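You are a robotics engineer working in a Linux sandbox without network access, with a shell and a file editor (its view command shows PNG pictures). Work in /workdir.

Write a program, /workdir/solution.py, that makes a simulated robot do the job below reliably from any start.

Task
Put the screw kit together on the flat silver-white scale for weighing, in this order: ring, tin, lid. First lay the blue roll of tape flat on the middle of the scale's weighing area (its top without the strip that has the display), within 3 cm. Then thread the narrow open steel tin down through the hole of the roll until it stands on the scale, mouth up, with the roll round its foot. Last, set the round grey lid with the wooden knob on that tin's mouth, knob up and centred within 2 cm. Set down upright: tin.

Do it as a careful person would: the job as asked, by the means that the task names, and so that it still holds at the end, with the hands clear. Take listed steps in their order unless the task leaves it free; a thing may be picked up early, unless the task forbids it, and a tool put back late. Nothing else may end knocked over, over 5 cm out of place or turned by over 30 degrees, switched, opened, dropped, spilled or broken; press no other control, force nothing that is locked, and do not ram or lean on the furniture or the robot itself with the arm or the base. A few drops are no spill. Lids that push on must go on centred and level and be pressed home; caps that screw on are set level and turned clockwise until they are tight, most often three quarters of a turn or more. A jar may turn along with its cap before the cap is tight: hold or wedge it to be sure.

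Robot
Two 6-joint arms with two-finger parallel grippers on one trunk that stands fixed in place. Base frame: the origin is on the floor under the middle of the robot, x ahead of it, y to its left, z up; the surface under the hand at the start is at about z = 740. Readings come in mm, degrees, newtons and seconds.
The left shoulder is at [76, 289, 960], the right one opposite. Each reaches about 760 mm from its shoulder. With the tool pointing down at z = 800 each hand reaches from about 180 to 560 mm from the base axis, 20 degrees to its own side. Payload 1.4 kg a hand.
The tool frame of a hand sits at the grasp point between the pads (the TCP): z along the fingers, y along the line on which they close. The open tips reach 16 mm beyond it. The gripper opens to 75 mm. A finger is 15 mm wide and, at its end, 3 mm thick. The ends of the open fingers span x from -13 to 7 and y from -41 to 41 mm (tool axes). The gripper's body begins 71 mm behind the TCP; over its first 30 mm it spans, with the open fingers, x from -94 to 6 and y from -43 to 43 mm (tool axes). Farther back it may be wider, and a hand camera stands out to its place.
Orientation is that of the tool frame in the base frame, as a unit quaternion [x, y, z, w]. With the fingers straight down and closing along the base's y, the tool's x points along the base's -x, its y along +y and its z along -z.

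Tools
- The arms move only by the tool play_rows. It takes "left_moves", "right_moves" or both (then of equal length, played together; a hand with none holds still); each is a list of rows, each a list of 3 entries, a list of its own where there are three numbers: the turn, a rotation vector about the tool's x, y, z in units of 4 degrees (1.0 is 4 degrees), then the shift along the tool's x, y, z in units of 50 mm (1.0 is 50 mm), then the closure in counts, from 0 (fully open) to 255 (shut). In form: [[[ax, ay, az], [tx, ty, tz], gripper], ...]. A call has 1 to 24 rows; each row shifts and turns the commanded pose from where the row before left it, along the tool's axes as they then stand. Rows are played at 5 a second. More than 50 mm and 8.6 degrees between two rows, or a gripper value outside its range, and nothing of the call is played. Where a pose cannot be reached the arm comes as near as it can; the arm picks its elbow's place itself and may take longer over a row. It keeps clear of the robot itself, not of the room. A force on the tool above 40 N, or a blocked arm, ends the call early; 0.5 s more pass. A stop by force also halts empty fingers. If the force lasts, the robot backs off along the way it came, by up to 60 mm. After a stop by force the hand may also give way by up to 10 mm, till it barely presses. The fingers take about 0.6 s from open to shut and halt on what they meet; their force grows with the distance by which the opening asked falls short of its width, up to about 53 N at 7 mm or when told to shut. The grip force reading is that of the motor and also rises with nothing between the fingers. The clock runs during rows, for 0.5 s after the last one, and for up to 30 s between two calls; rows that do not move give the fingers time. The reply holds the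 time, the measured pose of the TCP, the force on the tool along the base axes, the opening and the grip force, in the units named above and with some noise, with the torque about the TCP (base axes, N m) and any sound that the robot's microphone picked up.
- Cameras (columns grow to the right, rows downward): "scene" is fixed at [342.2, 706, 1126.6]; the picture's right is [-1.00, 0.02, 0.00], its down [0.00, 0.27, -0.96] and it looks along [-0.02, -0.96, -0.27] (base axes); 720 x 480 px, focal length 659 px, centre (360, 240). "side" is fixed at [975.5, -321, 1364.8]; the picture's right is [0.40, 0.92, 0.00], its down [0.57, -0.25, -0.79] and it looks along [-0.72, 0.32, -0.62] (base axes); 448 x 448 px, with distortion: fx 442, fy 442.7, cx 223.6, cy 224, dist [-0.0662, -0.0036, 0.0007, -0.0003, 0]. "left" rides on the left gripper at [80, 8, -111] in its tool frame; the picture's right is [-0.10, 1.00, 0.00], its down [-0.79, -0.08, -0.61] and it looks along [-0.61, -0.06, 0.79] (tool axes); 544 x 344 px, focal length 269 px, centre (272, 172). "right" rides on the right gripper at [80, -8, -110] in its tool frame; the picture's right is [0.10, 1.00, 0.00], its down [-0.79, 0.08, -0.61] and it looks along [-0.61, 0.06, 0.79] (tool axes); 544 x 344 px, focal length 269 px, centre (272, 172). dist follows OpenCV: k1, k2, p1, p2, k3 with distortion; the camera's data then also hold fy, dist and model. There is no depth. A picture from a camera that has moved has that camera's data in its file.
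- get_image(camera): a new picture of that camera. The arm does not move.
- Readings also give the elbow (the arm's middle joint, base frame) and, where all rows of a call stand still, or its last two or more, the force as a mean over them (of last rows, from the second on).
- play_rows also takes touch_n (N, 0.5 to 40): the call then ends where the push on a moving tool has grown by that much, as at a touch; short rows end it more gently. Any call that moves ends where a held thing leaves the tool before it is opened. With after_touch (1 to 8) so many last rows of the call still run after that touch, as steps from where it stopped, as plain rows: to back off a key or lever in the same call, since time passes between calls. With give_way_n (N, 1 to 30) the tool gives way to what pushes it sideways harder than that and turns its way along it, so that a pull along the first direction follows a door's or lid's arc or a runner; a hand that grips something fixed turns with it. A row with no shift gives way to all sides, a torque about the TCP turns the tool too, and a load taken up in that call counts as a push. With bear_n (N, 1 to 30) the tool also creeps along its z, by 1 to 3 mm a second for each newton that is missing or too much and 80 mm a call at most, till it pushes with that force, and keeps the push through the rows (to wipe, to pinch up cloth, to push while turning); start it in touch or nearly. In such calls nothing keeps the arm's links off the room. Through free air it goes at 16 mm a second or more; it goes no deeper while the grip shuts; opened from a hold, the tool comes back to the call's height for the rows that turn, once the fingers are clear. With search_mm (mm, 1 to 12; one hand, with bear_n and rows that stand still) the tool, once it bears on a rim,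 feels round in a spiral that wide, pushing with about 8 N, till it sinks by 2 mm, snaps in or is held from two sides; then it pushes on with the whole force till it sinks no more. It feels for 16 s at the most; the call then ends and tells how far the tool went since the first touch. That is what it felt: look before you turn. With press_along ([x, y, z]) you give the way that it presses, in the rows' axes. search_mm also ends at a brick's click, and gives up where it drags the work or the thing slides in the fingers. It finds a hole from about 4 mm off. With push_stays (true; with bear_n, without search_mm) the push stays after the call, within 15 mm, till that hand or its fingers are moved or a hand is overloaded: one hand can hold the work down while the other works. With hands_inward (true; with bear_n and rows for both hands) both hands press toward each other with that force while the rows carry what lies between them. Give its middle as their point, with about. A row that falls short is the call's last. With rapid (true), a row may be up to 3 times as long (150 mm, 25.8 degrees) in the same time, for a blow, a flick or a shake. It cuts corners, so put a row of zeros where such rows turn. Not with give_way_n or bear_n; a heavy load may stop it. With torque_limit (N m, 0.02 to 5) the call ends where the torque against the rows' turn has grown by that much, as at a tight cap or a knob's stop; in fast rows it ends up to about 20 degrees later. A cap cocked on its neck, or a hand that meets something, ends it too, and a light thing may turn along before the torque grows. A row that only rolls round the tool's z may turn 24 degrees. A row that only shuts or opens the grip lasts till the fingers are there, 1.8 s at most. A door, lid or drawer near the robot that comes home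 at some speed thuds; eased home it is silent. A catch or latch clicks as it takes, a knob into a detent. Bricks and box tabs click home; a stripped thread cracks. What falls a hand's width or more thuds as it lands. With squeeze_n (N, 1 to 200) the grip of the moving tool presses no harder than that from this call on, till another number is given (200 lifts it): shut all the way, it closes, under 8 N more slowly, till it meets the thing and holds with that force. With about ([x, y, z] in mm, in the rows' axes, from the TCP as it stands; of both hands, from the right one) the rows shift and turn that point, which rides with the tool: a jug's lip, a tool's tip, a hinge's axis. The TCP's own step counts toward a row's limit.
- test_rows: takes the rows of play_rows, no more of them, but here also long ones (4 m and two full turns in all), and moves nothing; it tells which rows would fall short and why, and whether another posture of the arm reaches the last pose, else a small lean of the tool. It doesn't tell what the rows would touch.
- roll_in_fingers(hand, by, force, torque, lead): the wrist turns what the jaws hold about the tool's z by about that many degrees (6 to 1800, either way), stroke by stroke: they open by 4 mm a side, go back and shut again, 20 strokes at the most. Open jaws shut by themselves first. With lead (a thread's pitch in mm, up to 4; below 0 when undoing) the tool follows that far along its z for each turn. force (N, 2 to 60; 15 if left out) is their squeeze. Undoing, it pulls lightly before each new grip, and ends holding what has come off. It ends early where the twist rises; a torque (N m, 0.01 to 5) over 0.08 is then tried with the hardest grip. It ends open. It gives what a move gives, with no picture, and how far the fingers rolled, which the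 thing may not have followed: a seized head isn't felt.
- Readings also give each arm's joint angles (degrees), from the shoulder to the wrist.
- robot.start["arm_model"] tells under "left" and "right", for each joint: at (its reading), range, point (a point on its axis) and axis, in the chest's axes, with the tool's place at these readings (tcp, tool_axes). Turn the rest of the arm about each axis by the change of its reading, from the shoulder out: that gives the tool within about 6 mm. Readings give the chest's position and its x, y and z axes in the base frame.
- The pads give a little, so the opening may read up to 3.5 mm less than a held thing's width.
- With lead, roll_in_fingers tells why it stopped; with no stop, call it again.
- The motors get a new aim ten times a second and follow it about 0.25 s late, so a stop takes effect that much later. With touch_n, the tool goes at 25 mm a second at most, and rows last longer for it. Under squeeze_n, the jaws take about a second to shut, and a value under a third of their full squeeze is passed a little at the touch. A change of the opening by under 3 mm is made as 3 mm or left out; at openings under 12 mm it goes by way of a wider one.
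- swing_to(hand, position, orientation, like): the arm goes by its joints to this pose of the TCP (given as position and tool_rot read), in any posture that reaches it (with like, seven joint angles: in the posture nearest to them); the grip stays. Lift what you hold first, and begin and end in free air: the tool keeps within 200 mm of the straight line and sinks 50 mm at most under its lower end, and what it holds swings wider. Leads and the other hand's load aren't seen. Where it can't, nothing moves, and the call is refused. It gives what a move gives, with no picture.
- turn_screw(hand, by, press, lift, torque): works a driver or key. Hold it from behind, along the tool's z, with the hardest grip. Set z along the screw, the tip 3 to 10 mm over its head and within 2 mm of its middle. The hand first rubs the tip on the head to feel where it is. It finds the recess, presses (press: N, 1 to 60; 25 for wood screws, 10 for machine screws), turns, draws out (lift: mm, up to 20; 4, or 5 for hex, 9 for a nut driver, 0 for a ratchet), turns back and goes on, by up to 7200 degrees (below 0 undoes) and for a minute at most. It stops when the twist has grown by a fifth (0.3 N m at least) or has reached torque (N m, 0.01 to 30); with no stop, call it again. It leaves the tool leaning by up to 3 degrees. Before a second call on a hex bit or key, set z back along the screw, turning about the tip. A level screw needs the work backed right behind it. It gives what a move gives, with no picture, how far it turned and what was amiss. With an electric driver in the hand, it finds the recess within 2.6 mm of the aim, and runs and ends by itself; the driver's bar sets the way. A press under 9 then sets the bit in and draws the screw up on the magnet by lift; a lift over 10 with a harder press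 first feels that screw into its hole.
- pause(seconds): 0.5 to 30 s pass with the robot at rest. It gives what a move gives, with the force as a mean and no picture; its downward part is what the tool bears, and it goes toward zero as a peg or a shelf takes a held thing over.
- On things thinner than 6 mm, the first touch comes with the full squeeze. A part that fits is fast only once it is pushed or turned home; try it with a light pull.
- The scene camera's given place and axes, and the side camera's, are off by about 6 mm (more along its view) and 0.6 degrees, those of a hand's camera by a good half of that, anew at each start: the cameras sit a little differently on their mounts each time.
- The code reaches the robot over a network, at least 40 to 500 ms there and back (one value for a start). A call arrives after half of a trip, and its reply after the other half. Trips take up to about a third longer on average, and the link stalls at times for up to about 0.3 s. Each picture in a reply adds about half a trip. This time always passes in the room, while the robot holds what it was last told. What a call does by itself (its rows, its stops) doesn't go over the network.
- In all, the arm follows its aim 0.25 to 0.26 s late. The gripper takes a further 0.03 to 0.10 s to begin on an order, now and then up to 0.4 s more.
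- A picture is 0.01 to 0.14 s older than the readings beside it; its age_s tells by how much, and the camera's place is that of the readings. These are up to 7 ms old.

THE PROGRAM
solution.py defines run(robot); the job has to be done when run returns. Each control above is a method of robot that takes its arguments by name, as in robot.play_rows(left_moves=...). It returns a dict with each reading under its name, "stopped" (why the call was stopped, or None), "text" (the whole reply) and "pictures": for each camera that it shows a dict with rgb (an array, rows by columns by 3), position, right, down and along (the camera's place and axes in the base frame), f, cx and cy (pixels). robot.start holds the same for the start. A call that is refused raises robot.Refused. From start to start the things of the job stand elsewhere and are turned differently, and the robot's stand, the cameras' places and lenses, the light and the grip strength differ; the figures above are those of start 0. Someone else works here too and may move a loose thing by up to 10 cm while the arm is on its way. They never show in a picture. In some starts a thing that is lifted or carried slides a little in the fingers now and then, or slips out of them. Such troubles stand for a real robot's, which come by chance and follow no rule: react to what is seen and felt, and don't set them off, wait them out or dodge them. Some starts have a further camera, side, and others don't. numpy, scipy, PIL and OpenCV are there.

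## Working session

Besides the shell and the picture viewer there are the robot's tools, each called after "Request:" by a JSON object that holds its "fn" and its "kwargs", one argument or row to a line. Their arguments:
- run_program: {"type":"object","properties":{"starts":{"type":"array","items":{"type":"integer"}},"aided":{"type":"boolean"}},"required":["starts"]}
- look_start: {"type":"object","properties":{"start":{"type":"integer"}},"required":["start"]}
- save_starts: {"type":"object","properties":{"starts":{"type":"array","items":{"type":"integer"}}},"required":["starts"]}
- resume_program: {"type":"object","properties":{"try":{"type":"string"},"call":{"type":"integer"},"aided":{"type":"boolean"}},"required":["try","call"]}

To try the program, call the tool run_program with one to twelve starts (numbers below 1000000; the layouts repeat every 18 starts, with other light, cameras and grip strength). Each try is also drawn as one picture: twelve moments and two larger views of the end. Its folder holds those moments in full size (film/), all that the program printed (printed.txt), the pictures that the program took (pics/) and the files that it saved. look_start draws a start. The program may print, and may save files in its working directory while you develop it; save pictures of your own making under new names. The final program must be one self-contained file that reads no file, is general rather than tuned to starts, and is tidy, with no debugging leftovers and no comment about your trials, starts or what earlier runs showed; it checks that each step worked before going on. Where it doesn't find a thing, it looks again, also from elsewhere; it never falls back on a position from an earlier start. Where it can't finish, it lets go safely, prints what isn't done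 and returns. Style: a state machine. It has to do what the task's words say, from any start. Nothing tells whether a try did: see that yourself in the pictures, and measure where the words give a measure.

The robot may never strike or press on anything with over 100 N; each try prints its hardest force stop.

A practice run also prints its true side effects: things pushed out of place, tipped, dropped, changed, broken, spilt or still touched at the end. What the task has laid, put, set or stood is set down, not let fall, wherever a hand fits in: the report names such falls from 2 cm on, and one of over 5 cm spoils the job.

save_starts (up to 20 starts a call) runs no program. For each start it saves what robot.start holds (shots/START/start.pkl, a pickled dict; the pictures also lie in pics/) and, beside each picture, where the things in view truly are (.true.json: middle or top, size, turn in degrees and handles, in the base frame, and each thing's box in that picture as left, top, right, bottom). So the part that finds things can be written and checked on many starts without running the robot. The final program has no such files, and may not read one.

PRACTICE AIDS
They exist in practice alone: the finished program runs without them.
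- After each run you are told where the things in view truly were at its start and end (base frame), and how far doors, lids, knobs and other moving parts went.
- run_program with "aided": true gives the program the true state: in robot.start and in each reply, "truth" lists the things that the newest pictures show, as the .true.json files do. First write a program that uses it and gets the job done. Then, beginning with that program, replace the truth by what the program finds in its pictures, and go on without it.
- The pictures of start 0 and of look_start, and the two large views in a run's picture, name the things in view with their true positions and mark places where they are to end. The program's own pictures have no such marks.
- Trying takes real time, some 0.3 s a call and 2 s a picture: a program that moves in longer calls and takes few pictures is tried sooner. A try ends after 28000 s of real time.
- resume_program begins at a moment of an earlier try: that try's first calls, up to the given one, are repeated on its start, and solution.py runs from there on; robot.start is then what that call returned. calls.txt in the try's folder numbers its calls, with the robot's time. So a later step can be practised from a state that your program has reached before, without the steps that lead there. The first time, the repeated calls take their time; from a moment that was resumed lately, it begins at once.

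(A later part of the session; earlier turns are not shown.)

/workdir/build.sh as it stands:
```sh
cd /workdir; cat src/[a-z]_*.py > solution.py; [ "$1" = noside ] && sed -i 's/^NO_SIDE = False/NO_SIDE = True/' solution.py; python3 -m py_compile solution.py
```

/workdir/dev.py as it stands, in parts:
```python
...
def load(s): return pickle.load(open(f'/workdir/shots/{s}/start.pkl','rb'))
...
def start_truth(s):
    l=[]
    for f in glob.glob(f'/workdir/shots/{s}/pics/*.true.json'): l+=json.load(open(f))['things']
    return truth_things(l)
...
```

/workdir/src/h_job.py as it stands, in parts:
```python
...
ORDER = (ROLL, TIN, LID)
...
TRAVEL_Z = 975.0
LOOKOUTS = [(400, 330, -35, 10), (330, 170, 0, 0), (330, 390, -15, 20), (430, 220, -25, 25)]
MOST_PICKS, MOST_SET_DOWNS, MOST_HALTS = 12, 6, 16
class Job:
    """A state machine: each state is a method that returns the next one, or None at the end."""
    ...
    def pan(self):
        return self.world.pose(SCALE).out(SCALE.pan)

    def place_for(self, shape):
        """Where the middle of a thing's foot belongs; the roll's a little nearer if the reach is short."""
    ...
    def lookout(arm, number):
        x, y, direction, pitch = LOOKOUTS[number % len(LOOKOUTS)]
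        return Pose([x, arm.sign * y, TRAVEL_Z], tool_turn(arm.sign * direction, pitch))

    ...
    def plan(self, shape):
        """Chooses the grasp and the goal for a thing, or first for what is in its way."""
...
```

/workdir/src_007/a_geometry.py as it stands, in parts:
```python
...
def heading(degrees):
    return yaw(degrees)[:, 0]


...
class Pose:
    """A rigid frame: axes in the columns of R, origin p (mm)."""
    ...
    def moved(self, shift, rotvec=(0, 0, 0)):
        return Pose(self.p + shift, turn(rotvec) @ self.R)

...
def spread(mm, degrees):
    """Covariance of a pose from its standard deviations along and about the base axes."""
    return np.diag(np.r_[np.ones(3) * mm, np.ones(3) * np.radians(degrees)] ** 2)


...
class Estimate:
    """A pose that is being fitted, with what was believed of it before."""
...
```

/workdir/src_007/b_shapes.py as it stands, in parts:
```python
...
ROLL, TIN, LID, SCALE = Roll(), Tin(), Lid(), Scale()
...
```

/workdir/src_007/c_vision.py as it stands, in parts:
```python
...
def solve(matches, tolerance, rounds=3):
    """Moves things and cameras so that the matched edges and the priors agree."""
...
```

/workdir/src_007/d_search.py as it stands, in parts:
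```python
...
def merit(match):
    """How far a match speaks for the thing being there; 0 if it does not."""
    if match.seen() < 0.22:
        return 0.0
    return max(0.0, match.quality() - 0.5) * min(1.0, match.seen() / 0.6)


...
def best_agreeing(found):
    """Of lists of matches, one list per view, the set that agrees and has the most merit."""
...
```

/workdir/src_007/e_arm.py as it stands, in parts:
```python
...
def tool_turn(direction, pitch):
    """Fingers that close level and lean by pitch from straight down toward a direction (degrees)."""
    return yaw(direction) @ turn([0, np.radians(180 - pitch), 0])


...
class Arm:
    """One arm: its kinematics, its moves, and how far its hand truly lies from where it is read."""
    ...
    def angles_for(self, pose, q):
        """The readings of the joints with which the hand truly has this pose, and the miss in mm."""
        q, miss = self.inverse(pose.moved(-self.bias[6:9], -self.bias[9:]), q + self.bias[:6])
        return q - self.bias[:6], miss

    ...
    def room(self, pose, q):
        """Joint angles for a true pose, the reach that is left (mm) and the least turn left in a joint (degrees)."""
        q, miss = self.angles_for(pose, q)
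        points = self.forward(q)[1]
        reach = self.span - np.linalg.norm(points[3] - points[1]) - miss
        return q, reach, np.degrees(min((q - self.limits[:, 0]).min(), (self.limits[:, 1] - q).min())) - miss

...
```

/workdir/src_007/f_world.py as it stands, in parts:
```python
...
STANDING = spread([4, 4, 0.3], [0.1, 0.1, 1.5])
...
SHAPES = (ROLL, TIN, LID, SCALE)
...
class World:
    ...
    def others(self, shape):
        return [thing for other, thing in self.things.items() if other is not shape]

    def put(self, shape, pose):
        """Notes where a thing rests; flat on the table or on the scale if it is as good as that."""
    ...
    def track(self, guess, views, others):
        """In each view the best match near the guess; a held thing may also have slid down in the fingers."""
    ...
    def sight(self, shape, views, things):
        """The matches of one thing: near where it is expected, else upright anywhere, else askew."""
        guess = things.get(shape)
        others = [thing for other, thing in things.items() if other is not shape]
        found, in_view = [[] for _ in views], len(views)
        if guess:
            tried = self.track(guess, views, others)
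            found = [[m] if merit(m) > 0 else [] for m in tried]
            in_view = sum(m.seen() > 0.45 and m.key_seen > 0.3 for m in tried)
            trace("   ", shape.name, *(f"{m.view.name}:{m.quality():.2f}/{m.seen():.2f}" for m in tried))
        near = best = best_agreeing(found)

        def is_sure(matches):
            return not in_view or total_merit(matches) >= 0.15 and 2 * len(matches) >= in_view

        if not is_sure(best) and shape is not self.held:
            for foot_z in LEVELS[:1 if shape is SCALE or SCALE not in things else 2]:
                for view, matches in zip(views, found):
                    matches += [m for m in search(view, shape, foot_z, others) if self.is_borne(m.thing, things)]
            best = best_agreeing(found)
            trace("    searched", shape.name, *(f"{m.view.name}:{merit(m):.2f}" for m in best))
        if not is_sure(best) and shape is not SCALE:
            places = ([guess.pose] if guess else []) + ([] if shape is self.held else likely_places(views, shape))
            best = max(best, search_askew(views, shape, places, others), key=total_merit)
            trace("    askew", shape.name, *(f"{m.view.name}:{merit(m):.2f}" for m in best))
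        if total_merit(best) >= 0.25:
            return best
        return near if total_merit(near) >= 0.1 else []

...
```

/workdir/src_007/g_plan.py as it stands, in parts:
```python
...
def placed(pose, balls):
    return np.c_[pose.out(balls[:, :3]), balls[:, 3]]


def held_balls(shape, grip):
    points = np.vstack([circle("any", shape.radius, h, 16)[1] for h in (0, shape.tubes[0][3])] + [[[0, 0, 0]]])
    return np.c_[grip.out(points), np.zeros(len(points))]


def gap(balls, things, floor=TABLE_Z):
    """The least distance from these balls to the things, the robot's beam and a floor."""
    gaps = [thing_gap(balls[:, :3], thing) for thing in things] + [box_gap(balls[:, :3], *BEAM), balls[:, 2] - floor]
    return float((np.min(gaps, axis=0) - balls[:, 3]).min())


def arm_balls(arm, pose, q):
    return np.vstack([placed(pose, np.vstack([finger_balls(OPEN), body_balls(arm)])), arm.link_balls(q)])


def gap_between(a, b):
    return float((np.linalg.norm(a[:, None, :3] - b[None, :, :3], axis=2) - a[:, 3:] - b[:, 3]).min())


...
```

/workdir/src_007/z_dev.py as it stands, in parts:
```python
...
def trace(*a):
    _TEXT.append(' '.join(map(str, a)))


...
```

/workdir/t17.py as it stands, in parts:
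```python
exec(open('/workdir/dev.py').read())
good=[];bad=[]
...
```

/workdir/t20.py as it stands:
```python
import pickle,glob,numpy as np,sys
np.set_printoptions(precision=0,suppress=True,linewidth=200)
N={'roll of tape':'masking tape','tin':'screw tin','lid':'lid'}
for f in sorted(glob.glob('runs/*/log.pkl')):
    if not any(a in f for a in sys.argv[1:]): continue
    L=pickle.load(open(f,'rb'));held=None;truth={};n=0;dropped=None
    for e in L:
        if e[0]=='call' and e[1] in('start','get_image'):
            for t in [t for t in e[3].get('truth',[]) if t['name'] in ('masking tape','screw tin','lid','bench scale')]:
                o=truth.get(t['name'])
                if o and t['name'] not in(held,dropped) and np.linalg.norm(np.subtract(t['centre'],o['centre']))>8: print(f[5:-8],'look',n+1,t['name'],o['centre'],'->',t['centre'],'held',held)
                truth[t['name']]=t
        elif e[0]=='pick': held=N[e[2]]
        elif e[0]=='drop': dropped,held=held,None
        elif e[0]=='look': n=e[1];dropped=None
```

```bash
cd /workdir && cat replay.py; cat tr.sh; grep -n "scale\|==\|look#" runs/008_start23/trace.txt | head -50 | cut -c1-220; ls runs/008_start23 runs/008_start23/pics | head -40
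```

```text
"""replay.py RUN FROM TO [draw numbers]: replays the looks of a run with the present vision."""
from dev import *
import dev
def replay(run,first,last,draws=(),noside=False):
    L=pickle.load(open(f'runs/{run}/log.pkl','rb'))
    files={c:sorted(glob.glob(f'runs/{run}/pics/*_{c}.png'),key=lambda f:int(f.split('/')[-1].split('_')[0])) for c in('scene','side','left','right')}
    count=dict.fromkeys(files,0)
    def withrgb(pics):
        out={}
        for c,p in pics.items():
            f=files[c][count[c]];count[c]+=1
            if not(noside and c=='side'): out[c]=dict(p,file=f)
        return out
    def loaded(pics): return {c:dict(p,rgb=cv2.imread(p['file'])[:,:,::-1]) for c,p in pics.items()}
    class R: pass
    robot=R();robot.start=dict(L[0][3]);pics=withrgb(robot.start['pictures']);robot.start['pictures']=loaded(pics)
    arms={s:Arm(robot,s) for s in('left','right')};world=World(robot,arms)
    by={s.name:s for s in SHAPES}
    def hook(world,views,matches):
        if dev._COUNT[0] in draws: cv2.imwrite(f'v/look{dev._COUNT[0]}.png',grid([draw(v,matches,1.5 if v.name!='scene' else 1.2,v.name in arms) for v in views],2))
    dev._HOOK.append(hook)
    for e in L:
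        if e[0]=='call':
            r=e[3]
            if 'clock' in r: dev._TRUTH['clock']=r['clock']
            if e[1] in('start','get_image'):
                for t in r.get('truth',[]):
                    if t['name'] in NAMES: dev._TRUTH[NAMES[t['name']]]=t
            if e[1]=='get_image': pics.update(withrgb(r['pictures']))
            elif e[1]!='start':
                withrgb(r.get('pictures',{}))
                for s,a in arms.items():
                    if s+'_moves' in e[2] or e[2].get('hand')==s: a.note(r)
        elif e[0]=='pick':
            world.holder,world.held,world.grip=arms[e[1]],by[e[2]],Pose(*e[3][1:]);world.things.pop(by[e[2]],None)
        elif e[0]=='drop': world.let_go(Pose(*e[1][1:]) if e[1] else None)
        elif e[0]=='look':
            if e[1]>last: break
            dev._COUNT[0]=e[1]-1
            world.look(loaded(pics))
    return world
if __name__=='__main__':
    import os
    replay(sys.argv[1],int(sys.argv[2]),int(sys.argv[3]),[int(a) for a in sys.argv[4:] if a.isdigit()],'noside' in sys.argv)
    os.makedirs('runs/replay',exist_ok=True);open('runs/replay/trace.txt','w').write('\n'.join(dev._TEXT)+'\n')
#!/bin/bash
# tr.sh RUN FROM TO WHAT(regex of thing) : compact trace between look numbers
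python3 - "$@" <<'PY'
import sys,re
r,a,b=sys.argv[1],int(sys.argv[2]),int(sys.argv[3]);what=sys.argv[4] if len(sys.argv)>4 else '\\*';opt=sys.argv[5] if len(sys.argv)>5 else ''
n=0;out=[]
for l in open(f'/workdir/runs/{r}/trace.txt'):
    l=re.sub(r'\[ +','[',re.sub(r' +',' ',l.rstrip())) if not l.startswith('    ') else '\t'+re.sub(r'\[ +','[',re.sub(r' +',' ',l.strip()))
    if l.startswith('look#'):
        n=int(l[5:].split()[0]);p=l.split(' | ');l=' | '.join([p[0]]+[x for x in p[1:] if re.search(what,x)])
    elif l.startswith('\thands'):
        if 'h' not in opt: continue
    elif l.startswith('\tmove'):
        if 'm' not in opt: continue
    elif l.startswith(('\troll','\ttin','\tlid','\tscale')):
        if 'q' not in opt or not re.search(what,l): continue
    elif l.startswith(('TEXT','mount')): continue
    if a<=n<=b: out.append(l[:200])
print('\n'.join(out).replace('\nmiss',' miss').replace('\n== ',' == '))
PY
1:== survey
7:    searched scale scene:0.15
8:look#1 t=0 | roll [375  -1 752] 0 srl d[7 6 0] T0 | tin [314 209 785] 0 srl d[7 6 0] T0 | lid [ 336 -144  762] 0 sr d[6 6 0] T0
10:== hunt
13:== decide
17:    searched scale
18:look#2 t=10 | roll [375  -1 752] 0 slr d[7 6 0] T0 | tin [315 209 785] 0 slr d[8 6 0] T0 | lid [ 337 -144  762] 0 slr d[7 6 0] T0
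20:== hunt
23:== decide
27:    searched scale scene:0.01
28:look#3 t=20 | roll [375  -1 752] 0 slr d[7 6 0] T0 | tin [315 209 785] 0 sl d[8 6 0] T0 | lid [ 337 -144  762] 0 slr d[7 6 0] T0
30:== hunt
33:== decide
37:    searched scale scene:0.02
38:look#4 t=29 | roll [375  -1 752] 0 slr d[7 6 0] T0 | tin [315 209 785] 0 sl d[8 6 0] T0 | lid [ 337 -144  762] 0 sr d[7 6 0] T0
40:== hunt
43:== decide
47:    searched scale scene:0.01 left:0.32 right:0.02
48:look#5 t=38 | roll [375  -2 752] 0 slr d[7 5 0] T0 | tin [314 209 785] 0 s d[7 6 0] T0 | lid [ 337 -144  762] 0 sl d[7 6 0] T0 | scal [588  25 749] 0 slr d[8 5 0] T0
53:== approach
58:    scale scene:0.55/1.00 left:0.90/0.72 right:0.79/1.00
59:look#6 t=55 | roll [375  -1 752] 0 slr d[7 6 0] T0 | tin [314 209 785] 0 sr d[7 6 0] T0 | lid [ 337 -144  762] 0 slr d[7 6 0] T0 | scal [587  25 749] 0 slr d[7 5 0] T0
65:    scale scene:0.46/1.00 left:0.74/0.75 right:0.80/1.00
66:look#7 t=58 | roll [375  -2 752] 0 slr d[7 5 0] T0 | tin [314 209 785] 0 s d[7 6 0] T0 | lid [ 337 -144  762] 0 slr d[7 6 0] T0 | scal [586  25 749] 0 lr d[6 5 0] T0
68:== reach
73:    scale scene:0.49/1.00 left:0.70/0.70 right:0.82/1.00
74:look#8 t=61 | roll [375  -2 752] 0 slr d[7 5 0] T0 | tin [314 209 785] 0 s d[7 6 0] T0 | lid [ 337 -144  762] 0 slr d[7 6 0] T0 | scal [587  24 749] 0 lr d[7 4 0] T0
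81:    scale scene:0.46/1.00 left:0.81/0.61 right:0.81/1.00
82:look#9 t=63 | roll [375  -1 752] 0 slr d[7 6 0] T0 | tin [314 209 785] 0 s d[7 6 0] T0 | lid [ 337 -144  762] 0 slr d[7 6 0] T0 | scal [587  24 749] 0 lr d[7 4 0] T0
85:== take
91:    scale scene:0.49/1.00 left:0.76/0.29 right:0.83/1.00
92:look#10 t=68 | roll* [373  -1 767] 2 slr d[7 5 0] T1 | tin [314 209 785] 0 s d[7 6 0] T0 | lid [ 337 -144  762] 0 slr d[7 6 0] T0 | scal [586  24 749] 0 lr d[6 4 0] T0
95:== carry
100:    scale scene:0.65/0.74 left:0.96/0.19 right:0.81/0.85
101:look#11 t=73 | roll* [600  18 793] 1 slr d[6 6 0] T1 | tin [314 209 785] 0 sr d[7 6 0] T0 | lid [ 337 -144  762] 0 sr d[7 6 0] T0 | scal [587  25 749] 0 srl d[7 5 0] T0
104:== align
109:    scale scene:0.77/0.72 left:0.79/0.31 right:0.71/0.84
110:look#12 t=76 | roll* [606  24 781] 0 slr d[7 5 0] T0 | tin [314 209 785] 0 sr d[7 6 0] T0 | lid [ 337 -144  762] 0 sr d[7 6 0] T0 | scal [588  25 749] 0 slr d[8 5 0] T0
113:== lower
118:    scale scene:0.79/0.73 left:0.72/0.34 right:0.63/0.87
119:look#13 t=78 | roll* [606  26 771] 0 slr d[7 5 0] T0 | tin [314 209 785] 0 sr d[7 6 0] T0 | lid [ 337 -144  762] 0 sr d[7 6 0] T0 | scal [588  25 749] 0 slr d[8 5 0] T0
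122:== release
123:== withdraw
126:== decide
130:    scale scene:0.42/0.94 left:0.76/0.85 right:0.61/0.89
131:look#14 t=86 | roll [606  26 770] 0 slr d[7 5 0] T0 | tin [314 209 785] 0 slr d[7 6 0] T0 | lid [ 337 -144  762] 0 slr d[7 6 0] T0 | scal [587  26 749] 0 lr d[7 6 0] T0
134:== approach
139:    scale scene:0.48/0.94 left:0.78/0.85 right:0.00/0.00
140:look#15 t=94 | roll [606  26 770] 0 sl d[7 5 0] T0 | tin [314 209 785] 0 slr d[7 6 0] T0 | lid [ 337 -144  762] 0 s d[7 6 0] T0 | scal [587  26 749] 0 l d[7 6 0] T0
146:    scale scene:0.49/0.94 left:0.77/0.85 right:0.00/0.00
runs/008_start23:
calls.txt
film
film.png
log.pkl
pics
printed.txt
solution.py
trace.txt

runs/008_start23/pics:
000_left.json
000_left.png
000_right.json
000_right.png
000_scene.json
000_scene.png
000_side.json
000_side.png
004_scene.json
004_scene.png
005_left.json
005_left.png
006_right.json
006_right.png
010_scene.json
010_scene.png
011_left.json
011_left.png
012_right.json
012_right.png
016_scene.json
016_scene.png
017_left.json
017_left.png
018_right.json
018_right.png
022_scene.json
022_scene.png
023_left.json
```

```bash
cd /workdir && for r in runs/008_* runs/009_*; do [ -f $r/pics/000_side.png ] || echo "no side $r"; done; python3 - <<'E'
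import cv2,numpy as np
r='/workdir/runs/008_start23/pics/'
a=[cv2.imread(r+n+'.png') for n in('000_left','000_right','005_left','006_right','011_left','012_right','023_left','024_right')]
a=[x[::-1,::-1] for x in a]
g=np.vstack([np.hstack(a[i:i+2]) for i in range(0,8,2)])
cv2.imwrite('/workdir/v/a.png',g)
E
```

```text
(no output)
```

View /workdir/v/a.png

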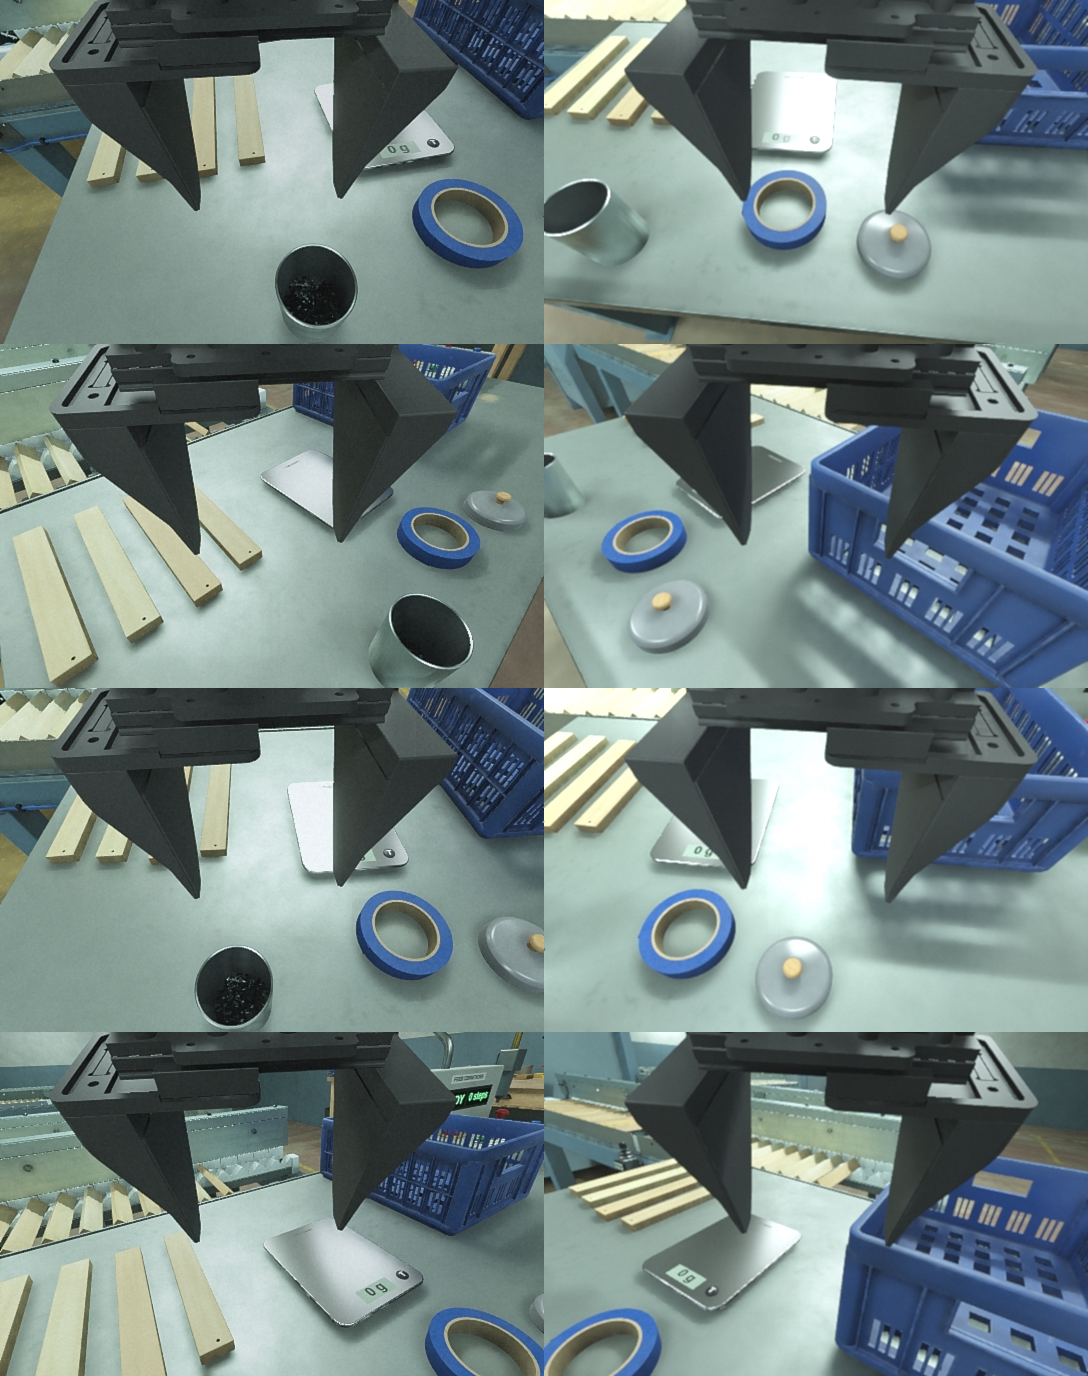

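View /workdir/runs/008_start23/pics/000_scene.png

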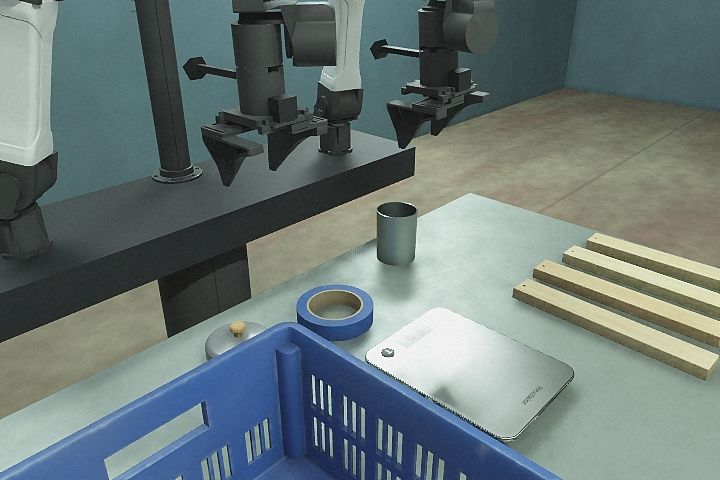

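```bash
cd /workdir && python3 - <<'E'
import json,glob
for s in range(18):
    seen={}
    for f in glob.glob(f'shots/{s}/pics/*.true.json'):
        for t in json.load(open(f))['things']: seen[t['name']]=t
    print(s,' | '.join(f"{n[:9]} {[round(v) for v in t['centre'][:2]]}"+(f" top{t['foot_top_z'][1]} sz{[round(v) for v in t['size']]} y{t['yaw']}" if n not in('masking tape','screw tin','lid','bench scale') else '') for n,t in sorted(seen.items())))
E
```

```text
Traceback (most recent call last):
  File "<stdin>", line 6, in <module>
  File "<stdin>", line 6, in <genexpr>
KeyError: 'centre'
```

```bash
cd /workdir && python3 - <<'E'
import json,glob
for s in range(18):
    seen={}
    for f in glob.glob(f'shots/{s}/pics/*.true.json'):
        for t in json.load(open(f))['things']: seen[t['name']]=t
    if s==0:
        for n,t in seen.items(): print(n,{k:v for k,v in t.items() if k not in('box','name')})
    print(s,' | '.join(f"{n[:9]} {[round(v) for v in t['centre'][:2]]}" for n,t in sorted(seen.items()) if 'centre' in t))
E
```

```text
masking tape {'centre': [308.0, -64.0, 752.0], 'size': [112.0, 112.0, 25.0], 'yaw': -75.0, 'tilt': 0, 'foot_top_z': [740.0, 765.0]}
bench scale pan {'top': [598.0, -30.0, 758.0], 'size': [146.0, 140.0], 'yaw': -90.0}
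screw tin {'centre': [343.0, 77.0, 785.0], 'size': [70.0, 68.0, 90.0], 'yaw': 77.0, 'tilt': 0, 'foot_top_z': [740.0, 830.0]}
lid {'centre': [330.0, -200.0, 762.0], 'size': [91.0, 91.0, 44.0], 'yaw': -90.0, 'tilt': 0, 'foot_top_z': [740.0, 784.0], 'handles': [[330.0, -200.0, 779.0]]}
bench scale tare button {'centre': [494.0, -85.0, 759.0], 'handles': [[494.0, -85.0, 761.0]], 'moves': 'slides', 'axis': [0.0, 0.0, -1.0], 'now': -0.0, 'shut_open': [0.0, 2.0]}
bench scale {'centre': [580.0, -30.0, 749.0], 'size': [170.0, 220.0, 18.0], 'yaw': -90.0, 'tilt': 0, 'foot_top_z': [740.0, 758.0]}
short beech rail {'centre': [659.0, 271.0, 749.0], 'size': [280.0, 42.0, 18.0], 'yaw': 0.0, 'tilt': 0, 'foot_top_z': [740.0, 758.0]}
0 bench sca [580, -30] | bench sca [494, -85] | lid [330, -200] | masking t [308, -64] | screw tin [343, 77] | short bee [659, 271]
1 bench sca [580, 70] | bench sca [494, 15] | lid [330, -100] | masking t [366, 121] | screw tin [439, 315]
2 bench sca [580, 20] | bench sca [494, -35] | lid [330, -150] | masking t [306, -7] | screw tin [377, 270] | short bee [670, 403]
3 bench sca [630, -30] | bench sca [544, -85] | lid [380, -200] | masking t [427, -60] | screw tin [471, 120]
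4 bench sca [630, 20] | bench sca [544, -35] | lid [380, -150] | masking t [379, 6] | screw tin [325, 136]
5 bench sca [580, 20] | bench sca [494, -35] | lid [330, -150] | masking t [368, -7] | screw tin [307, 203] | short bee [670, 403]
6 bench sca [630, -30] | bench sca [544, -85] | lid [380, -200] | masking t [356, -84] | screw tin [365, 234] | short bee [709, 271]
7 bench sca [630, -30] | bench sca [544, -85] | lid [380, -200] | masking t [341, 3] | screw tin [520, 159]
8 bench sca [580, 20] | bench sca [494, -35] | lid [330, -150] | masking t [338, 18] | screw tin [439, 201] | short bee [670, 403]
9 bench sca [680, 20] | bench sca [594, -35] | lid [430, -150] | masking t [408, 37] | screw tin [419, 209]
10 bench sca [630, 20] | bench sca [544, -35] | lid [380, -150] | masking t [333, -5] | screw tin [402, 293] | short bee [709, 321]
11 bench sca [630, 20] | bench sca [544, -35] | lid [380, -150] | masking t [398, 0] | screw tin [398, 304] | short bee [720, 403]
12 bench sca [580, -30] | bench sca [494, -85] | lid [330, -200] | masking t [330, -38] | screw tin [280, 186] | short bee [670, 353]
13 bench sca [630, 70] | bench sca [544, 15] | lid [380, -100] | masking t [340, 61] | screw tin [420, 345]
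14 bench sca [630, -30] | bench sca [544, -85] | lid [380, -200] | masking t [397, -20] | screw tin [431, 120]
15 bench sca [580, 20] | bench sca [494, -35] | lid [330, -150] | masking t [342, 107] | screw tin [475, 180] | short bee [659, 321]
16 bench sca [680, 20] | bench sca [594, -35] | lid [430, -150] | masking t [432, 31] | screw tin [451, 212]
17 bench sca [580, -30] | bench sca [494, -85] | lid [330, -200] | masking t [331, 0] | screw tin [407, 205] | short bee [659, 271]
```

```bash
cd /workdir && python3 - <<'E'
import json,numpy as np
r='runs/008_start23/pics/'
def ray(n,u,v):
    j=json.load(open(r+n+'.json'));j=j.get('camera',j) if isinstance(j.get('camera'),dict) else j
    d=np.array(j['right'])*(u-j['cx'])/j['f']+np.array(j['down'])*(v-j['cy'])/j['f']+np.array(j['along']);return np.array(j['position']),d/np.linalg.norm(d)
def tri(rs):
    A=sum(np.eye(3)-np.outer(d,d) for p,d in rs);b=sum((np.eye(3)-np.outer(d,d))@p for p,d in rs);x=np.linalg.solve(A,b)
    return x.round(),[round(np.linalg.norm(np.cross(x-p,d))) for p,d in rs]
print(tri([ray('000_scene',292,326),ray('006_right',275,224),ray('024_right',543-(845-544),343-(1222-1032))]))
E
python3 - <<'E'
import cv2,numpy as np
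ims=[cv2.resize(cv2.imread(f'/workdir/shots/{s}/pics/000_side.png'),(330,330)) for s in (0,3,6,7,9,12,14,17)]
cv2.imwrite('/workdir/v/a.png',np.vstack([np.hstack(ims[:4]),np.hstack(ims[4:])]))
E
```

```text
(array([ 519., -213.,  908.]), [1, 7, 7])
```

View /workdir/v/a.png

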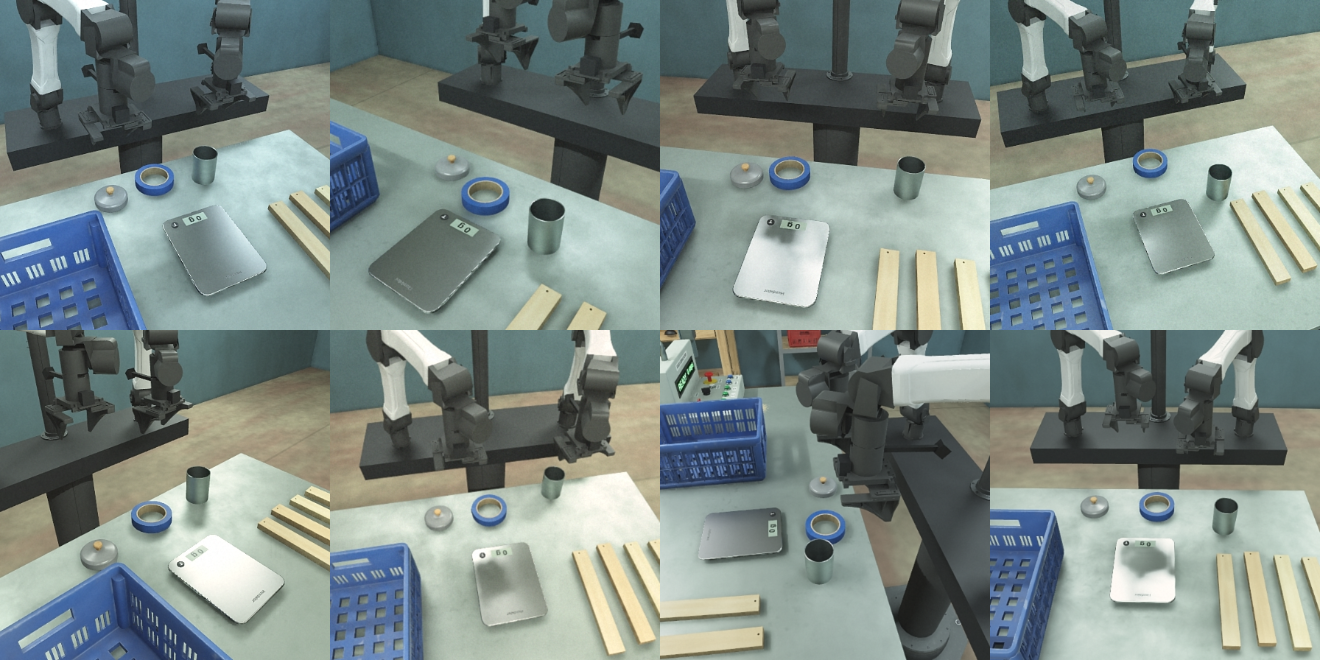

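```bash
cd /workdir && cp -r src src_009 && python3 - <<'E'
import re
p='src/f_world.py';s=open(p).read()
old='''            best = best_agreeing(found)
            trace("    searched"'''
new='''            best = best_agreeing(found)
            if best:
                lead = Estimate(max(best, key=merit).thing.pose, STANDING + spread([6, 6, 0], 0), shape)
                for matches, m in zip(found, self.track(lead, views, others)):
                    matches += [m] if merit(m) > 0 and m.key_seen > 0.3 else []
                best = best_agreeing(found)
            trace("    searched"'''
assert old in s;s=s.replace(old,new);open(p,'w').write(s)
p='src/h_job.py';s=open(p).read()
old="LOOKOUTS = [(400, 330, -35, 10), (330, 170, 0, 0), (330, 390, -15, 20), (430, 220, -25, 25)]"
new="""LOOKOUTS = [(400, 330, -35, 10), (430, 220, -25, 30), (330, 170, 0, 0), (420, 320, -55, 35),
            (330, 390, -15, 20), (440, 130, -10, 35)]"""
assert old in s;s=s.replace(old,new);open(p,'w').write(s)
E
python3 t16.py scene,left,right $(seq 0 17) & python3 replay.py 008_start23 1 5 noside; wait; ./tr.sh replay 1 5 scal
```

```text
0 5.5s [ 0.7 -0.8]scrile [ 1.1 -1.1]scrile [ 0.2 -0.8]scrile [ 0.  -1.  -0.1]scri ['searched scale scene:0.28 right:0.30']
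1 5.5s [ 4.  -0.6]scrile [ 5.3 -0.7]scrile [ 2.7 -1.3]scrile [ 3.8 -1.4 -0.2]scrile ['searched scale scene:0.28 right:0.21 left:0.36']
2 5.4s [6.1 2.9]scrile [7.6 2.2]scrile [5.3 2.4]scri [ 6.1  2.  -0.2]scrile ['searched scale scene:0.24 right:0.32 left:0.35']
3 5.1s [6.7 7.4]scrile [4.6 7.9]scrile [8.5 6.6]scrile [6.4 9.5 0.4]scrile ['searched scale scene:0.36 right:0.08']
4 5.1s [ 6.4 -1. ]scrile [ 7.5 -0.3]scrile [ 5.3 -1.5]scrile [ 6.5 -3.1 -0.3]scrile ['searched scale scene:0.31 right:0.22 left:0.21']
5 5.5s [11.5  6.3]scrile [9.1 6.1]scrile [12.8  5.5]scri [11.2  9.2  0.7]scrile ['searched scale scene:0.31 right:0.24 left:0.36']
6 6.5s [11.6 -0.2]scrile [10.  -0.6]scleri [12.3 -0.4]scrile [10.7  2.3  0.2]scrile ['searched scale scene:0.36 right:0.23 left:0.28']
7 7.2s [ 3.9 -0.6]scrile [ 2.7 -0.7]scrile [ 4.4 -0.4]scrile [ 3.7 -0.  -0.1]scrile ['searched scale scene:0.20 right:0.23']
8 6.7s [7.6 0.8]scrile [8.7 0.8]scrile [ 7.1 -0.1]scri [ 7.6  0.1 -0.1]scrile ['searched scale scene:0.26 right:0.08 left:0.26']
9 6.6s [5.4 0.6]scrile [4.1 0.5]scrile [7.  0.4]scrile [4.9 2.6 0.2]scrile ['searched scale scene:0.32 right:0.27 left:0.16']
10 6.2s [-2.1 -0.8]scrile [ 1.4 -0.5]scleri [-3.6 -1.5]scrile [-1.5 -3.4 -0.7]scrile ['searched scale scene:0.35 right:0.28']
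11 5.3s [-2.8 -4.6]scrile [-3.4 -5. ]scle [-0.8 -3.7]scri [-2.6 -4.2  0.1]scrile ['searched scale scene:0.25 right:0.36 left:0.29']
12 6.1s [11.9 -1.5]scrile [11.  -1.6]scleri [12.6 -1.4]scri [11.9  0.7  0.5]scrile ['searched scale scene:0.36 right:0.23 left:0.27']
13 5.8s [ 5.6 -0.5]scrile [ 3.6 -0.4]scrile [ 6.7 -0.5]scrile [5.  1.1 0.3]scrile ['searched scale scene:0.34 right:0.22']
14 6.2s [2.2 2.5]scrile [2.4 2.7]scrile [2.4 1.9]rile [2.4 2.8 0.2]scrile ['searched scale scene:0.08 right:0.26']
15 5.8s [ 1.3 -0.1]scrile [ 1.7 -0.8]scrile [-0.3  0.2]scrile [ 0.6 -0.7 -0.1]scrile ['searched scale scene:0.39 right:0.27 left:0.30']
16 5.4s [-0.8  0.7]scrile [-0.1  0.7]scrile [-1.3  0.5]scrile [-0.4  0.1 -0.1]scrile ['searched scale scene:0.36 right:0.29 left:0.17']
17 4.9s [4.7 1.6]scrile [2.6 2.8]scrile [7. 1.]scrile [5.2 3.3 0.7]scle ['searched scale scene:0.38']
look#1 t=0 | scal [590 25 749] 0 srl d[10 5 0] T0
look#2 t=10 | scal [590 25 749] 0 srl d[10 5 0] T0
look#3 t=20 | scal [590 25 749] 0 srl d[10 5 0] T0
look#4 t=29 | scal [591 25 749] 0 srl d[11 5 0] T0
look#5 t=38 | scal [590 25 749] 0 srl d[10 5 0] T0
```

```bash
cd /workdir && cat > t24.py <<'E'
exec(open('/workdir/dev.py').read())
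rng=np.random.default_rng(int(sys.argv[1]))
d=load(0)
class R: start=d
arms={k:Arm(R,k) for k in('left','right')}
if sys.argv[1]=='0':
  for n in range(len(LOOKOUTS)):
    b=[]
    for a in arms.values():
        p=Job.lookout(a,n);q,reach,j=a.room(p,a.home);b.append(arm_balls(a,p,q));print(n,a.side,round(reach),round(j),'low',round((b[-1][:,2]-b[-1][:,3]).min()),end=' | ')
    print('gap',round(gap_between(*b)))
bad=tot=0
for s in range(int(sys.argv[1]),18,2):
    R.start=load(s);T=start_truth(s)
    for sh in ORDER:
        for k in range(6):
            job=Job(R);w=job.world
            for o in SHAPES: w.put(o,T[o])
            for o in ORDER[:ORDER.index(sh)]: w.put(o,Pose(job.place_for(o)))
            for a in job.arms.values():
                x,y=job.pan()[:2]+(-210,a.sign*330)
                a.q=a.angles_for(Pose([np.clip(x,360,470),np.clip(y,-400,400),TRAVEL_Z],tool_turn(-a.sign*60,35)),a.home)[0]
            p=T[sh].moved(heading(60*k+rng.uniform(0,60))*rng.uniform(70,100))
            if gap(placed(p,held_balls(sh,Pose())),w.others(sh),0)<8 : continue
            w.put(sh,p);job.first_places={o:T[o].p for o in SHAPES};tot+=1
            if not job.plan(sh): bad+=1;print('NONE',s,sh.name,p.p,'scale',T[SCALE].p[:2],'gap',round(gap(placed(p,held_balls(sh,Pose())),w.others(sh),0)),flush=True)
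print(bad,tot)
E
python3 t24.py 0 > v/o0.txt & python3 t24.py 1 > v/o1.txt; wait; cat v/o0.txt v/o1.txt; python3 t20.py 009; python3 t20.py 008; python3 t20.py 007
```

```text
0 left 105 20 low 924 | 0 right 105 20 low 924 | gap 481
1 left 148 46 low 924 | 1 right 148 46 low 924 | gap 303
2 left 110 13 low 924 | 2 right 110 13 low 924 | gap 218
3 left 136 31 low 924 | 3 right 136 31 low 924 | gap 525
4 left 175 31 low 924 | 4 right 175 31 low 924 | gap 523
5 left 139 52 low 924 | 5 right 139 52 low 924 | gap 133
0 136
0 140
009_start39 look 8 masking tape [427.0, -60.0, 752.0] -> [443.0, 12.0, 752.0] held None
009_start41 look 4 masking tape [368.0, -7.0, 752.0] -> [404.0, 78.0, 752.0] held None
008_start33 look 4 masking tape [342.0, 107.0, 752.0] -> [297.0, 136.0, 752.0] held None
```

```bash
cd /workdir && bash build.sh noside
```

```text
(no output)
```

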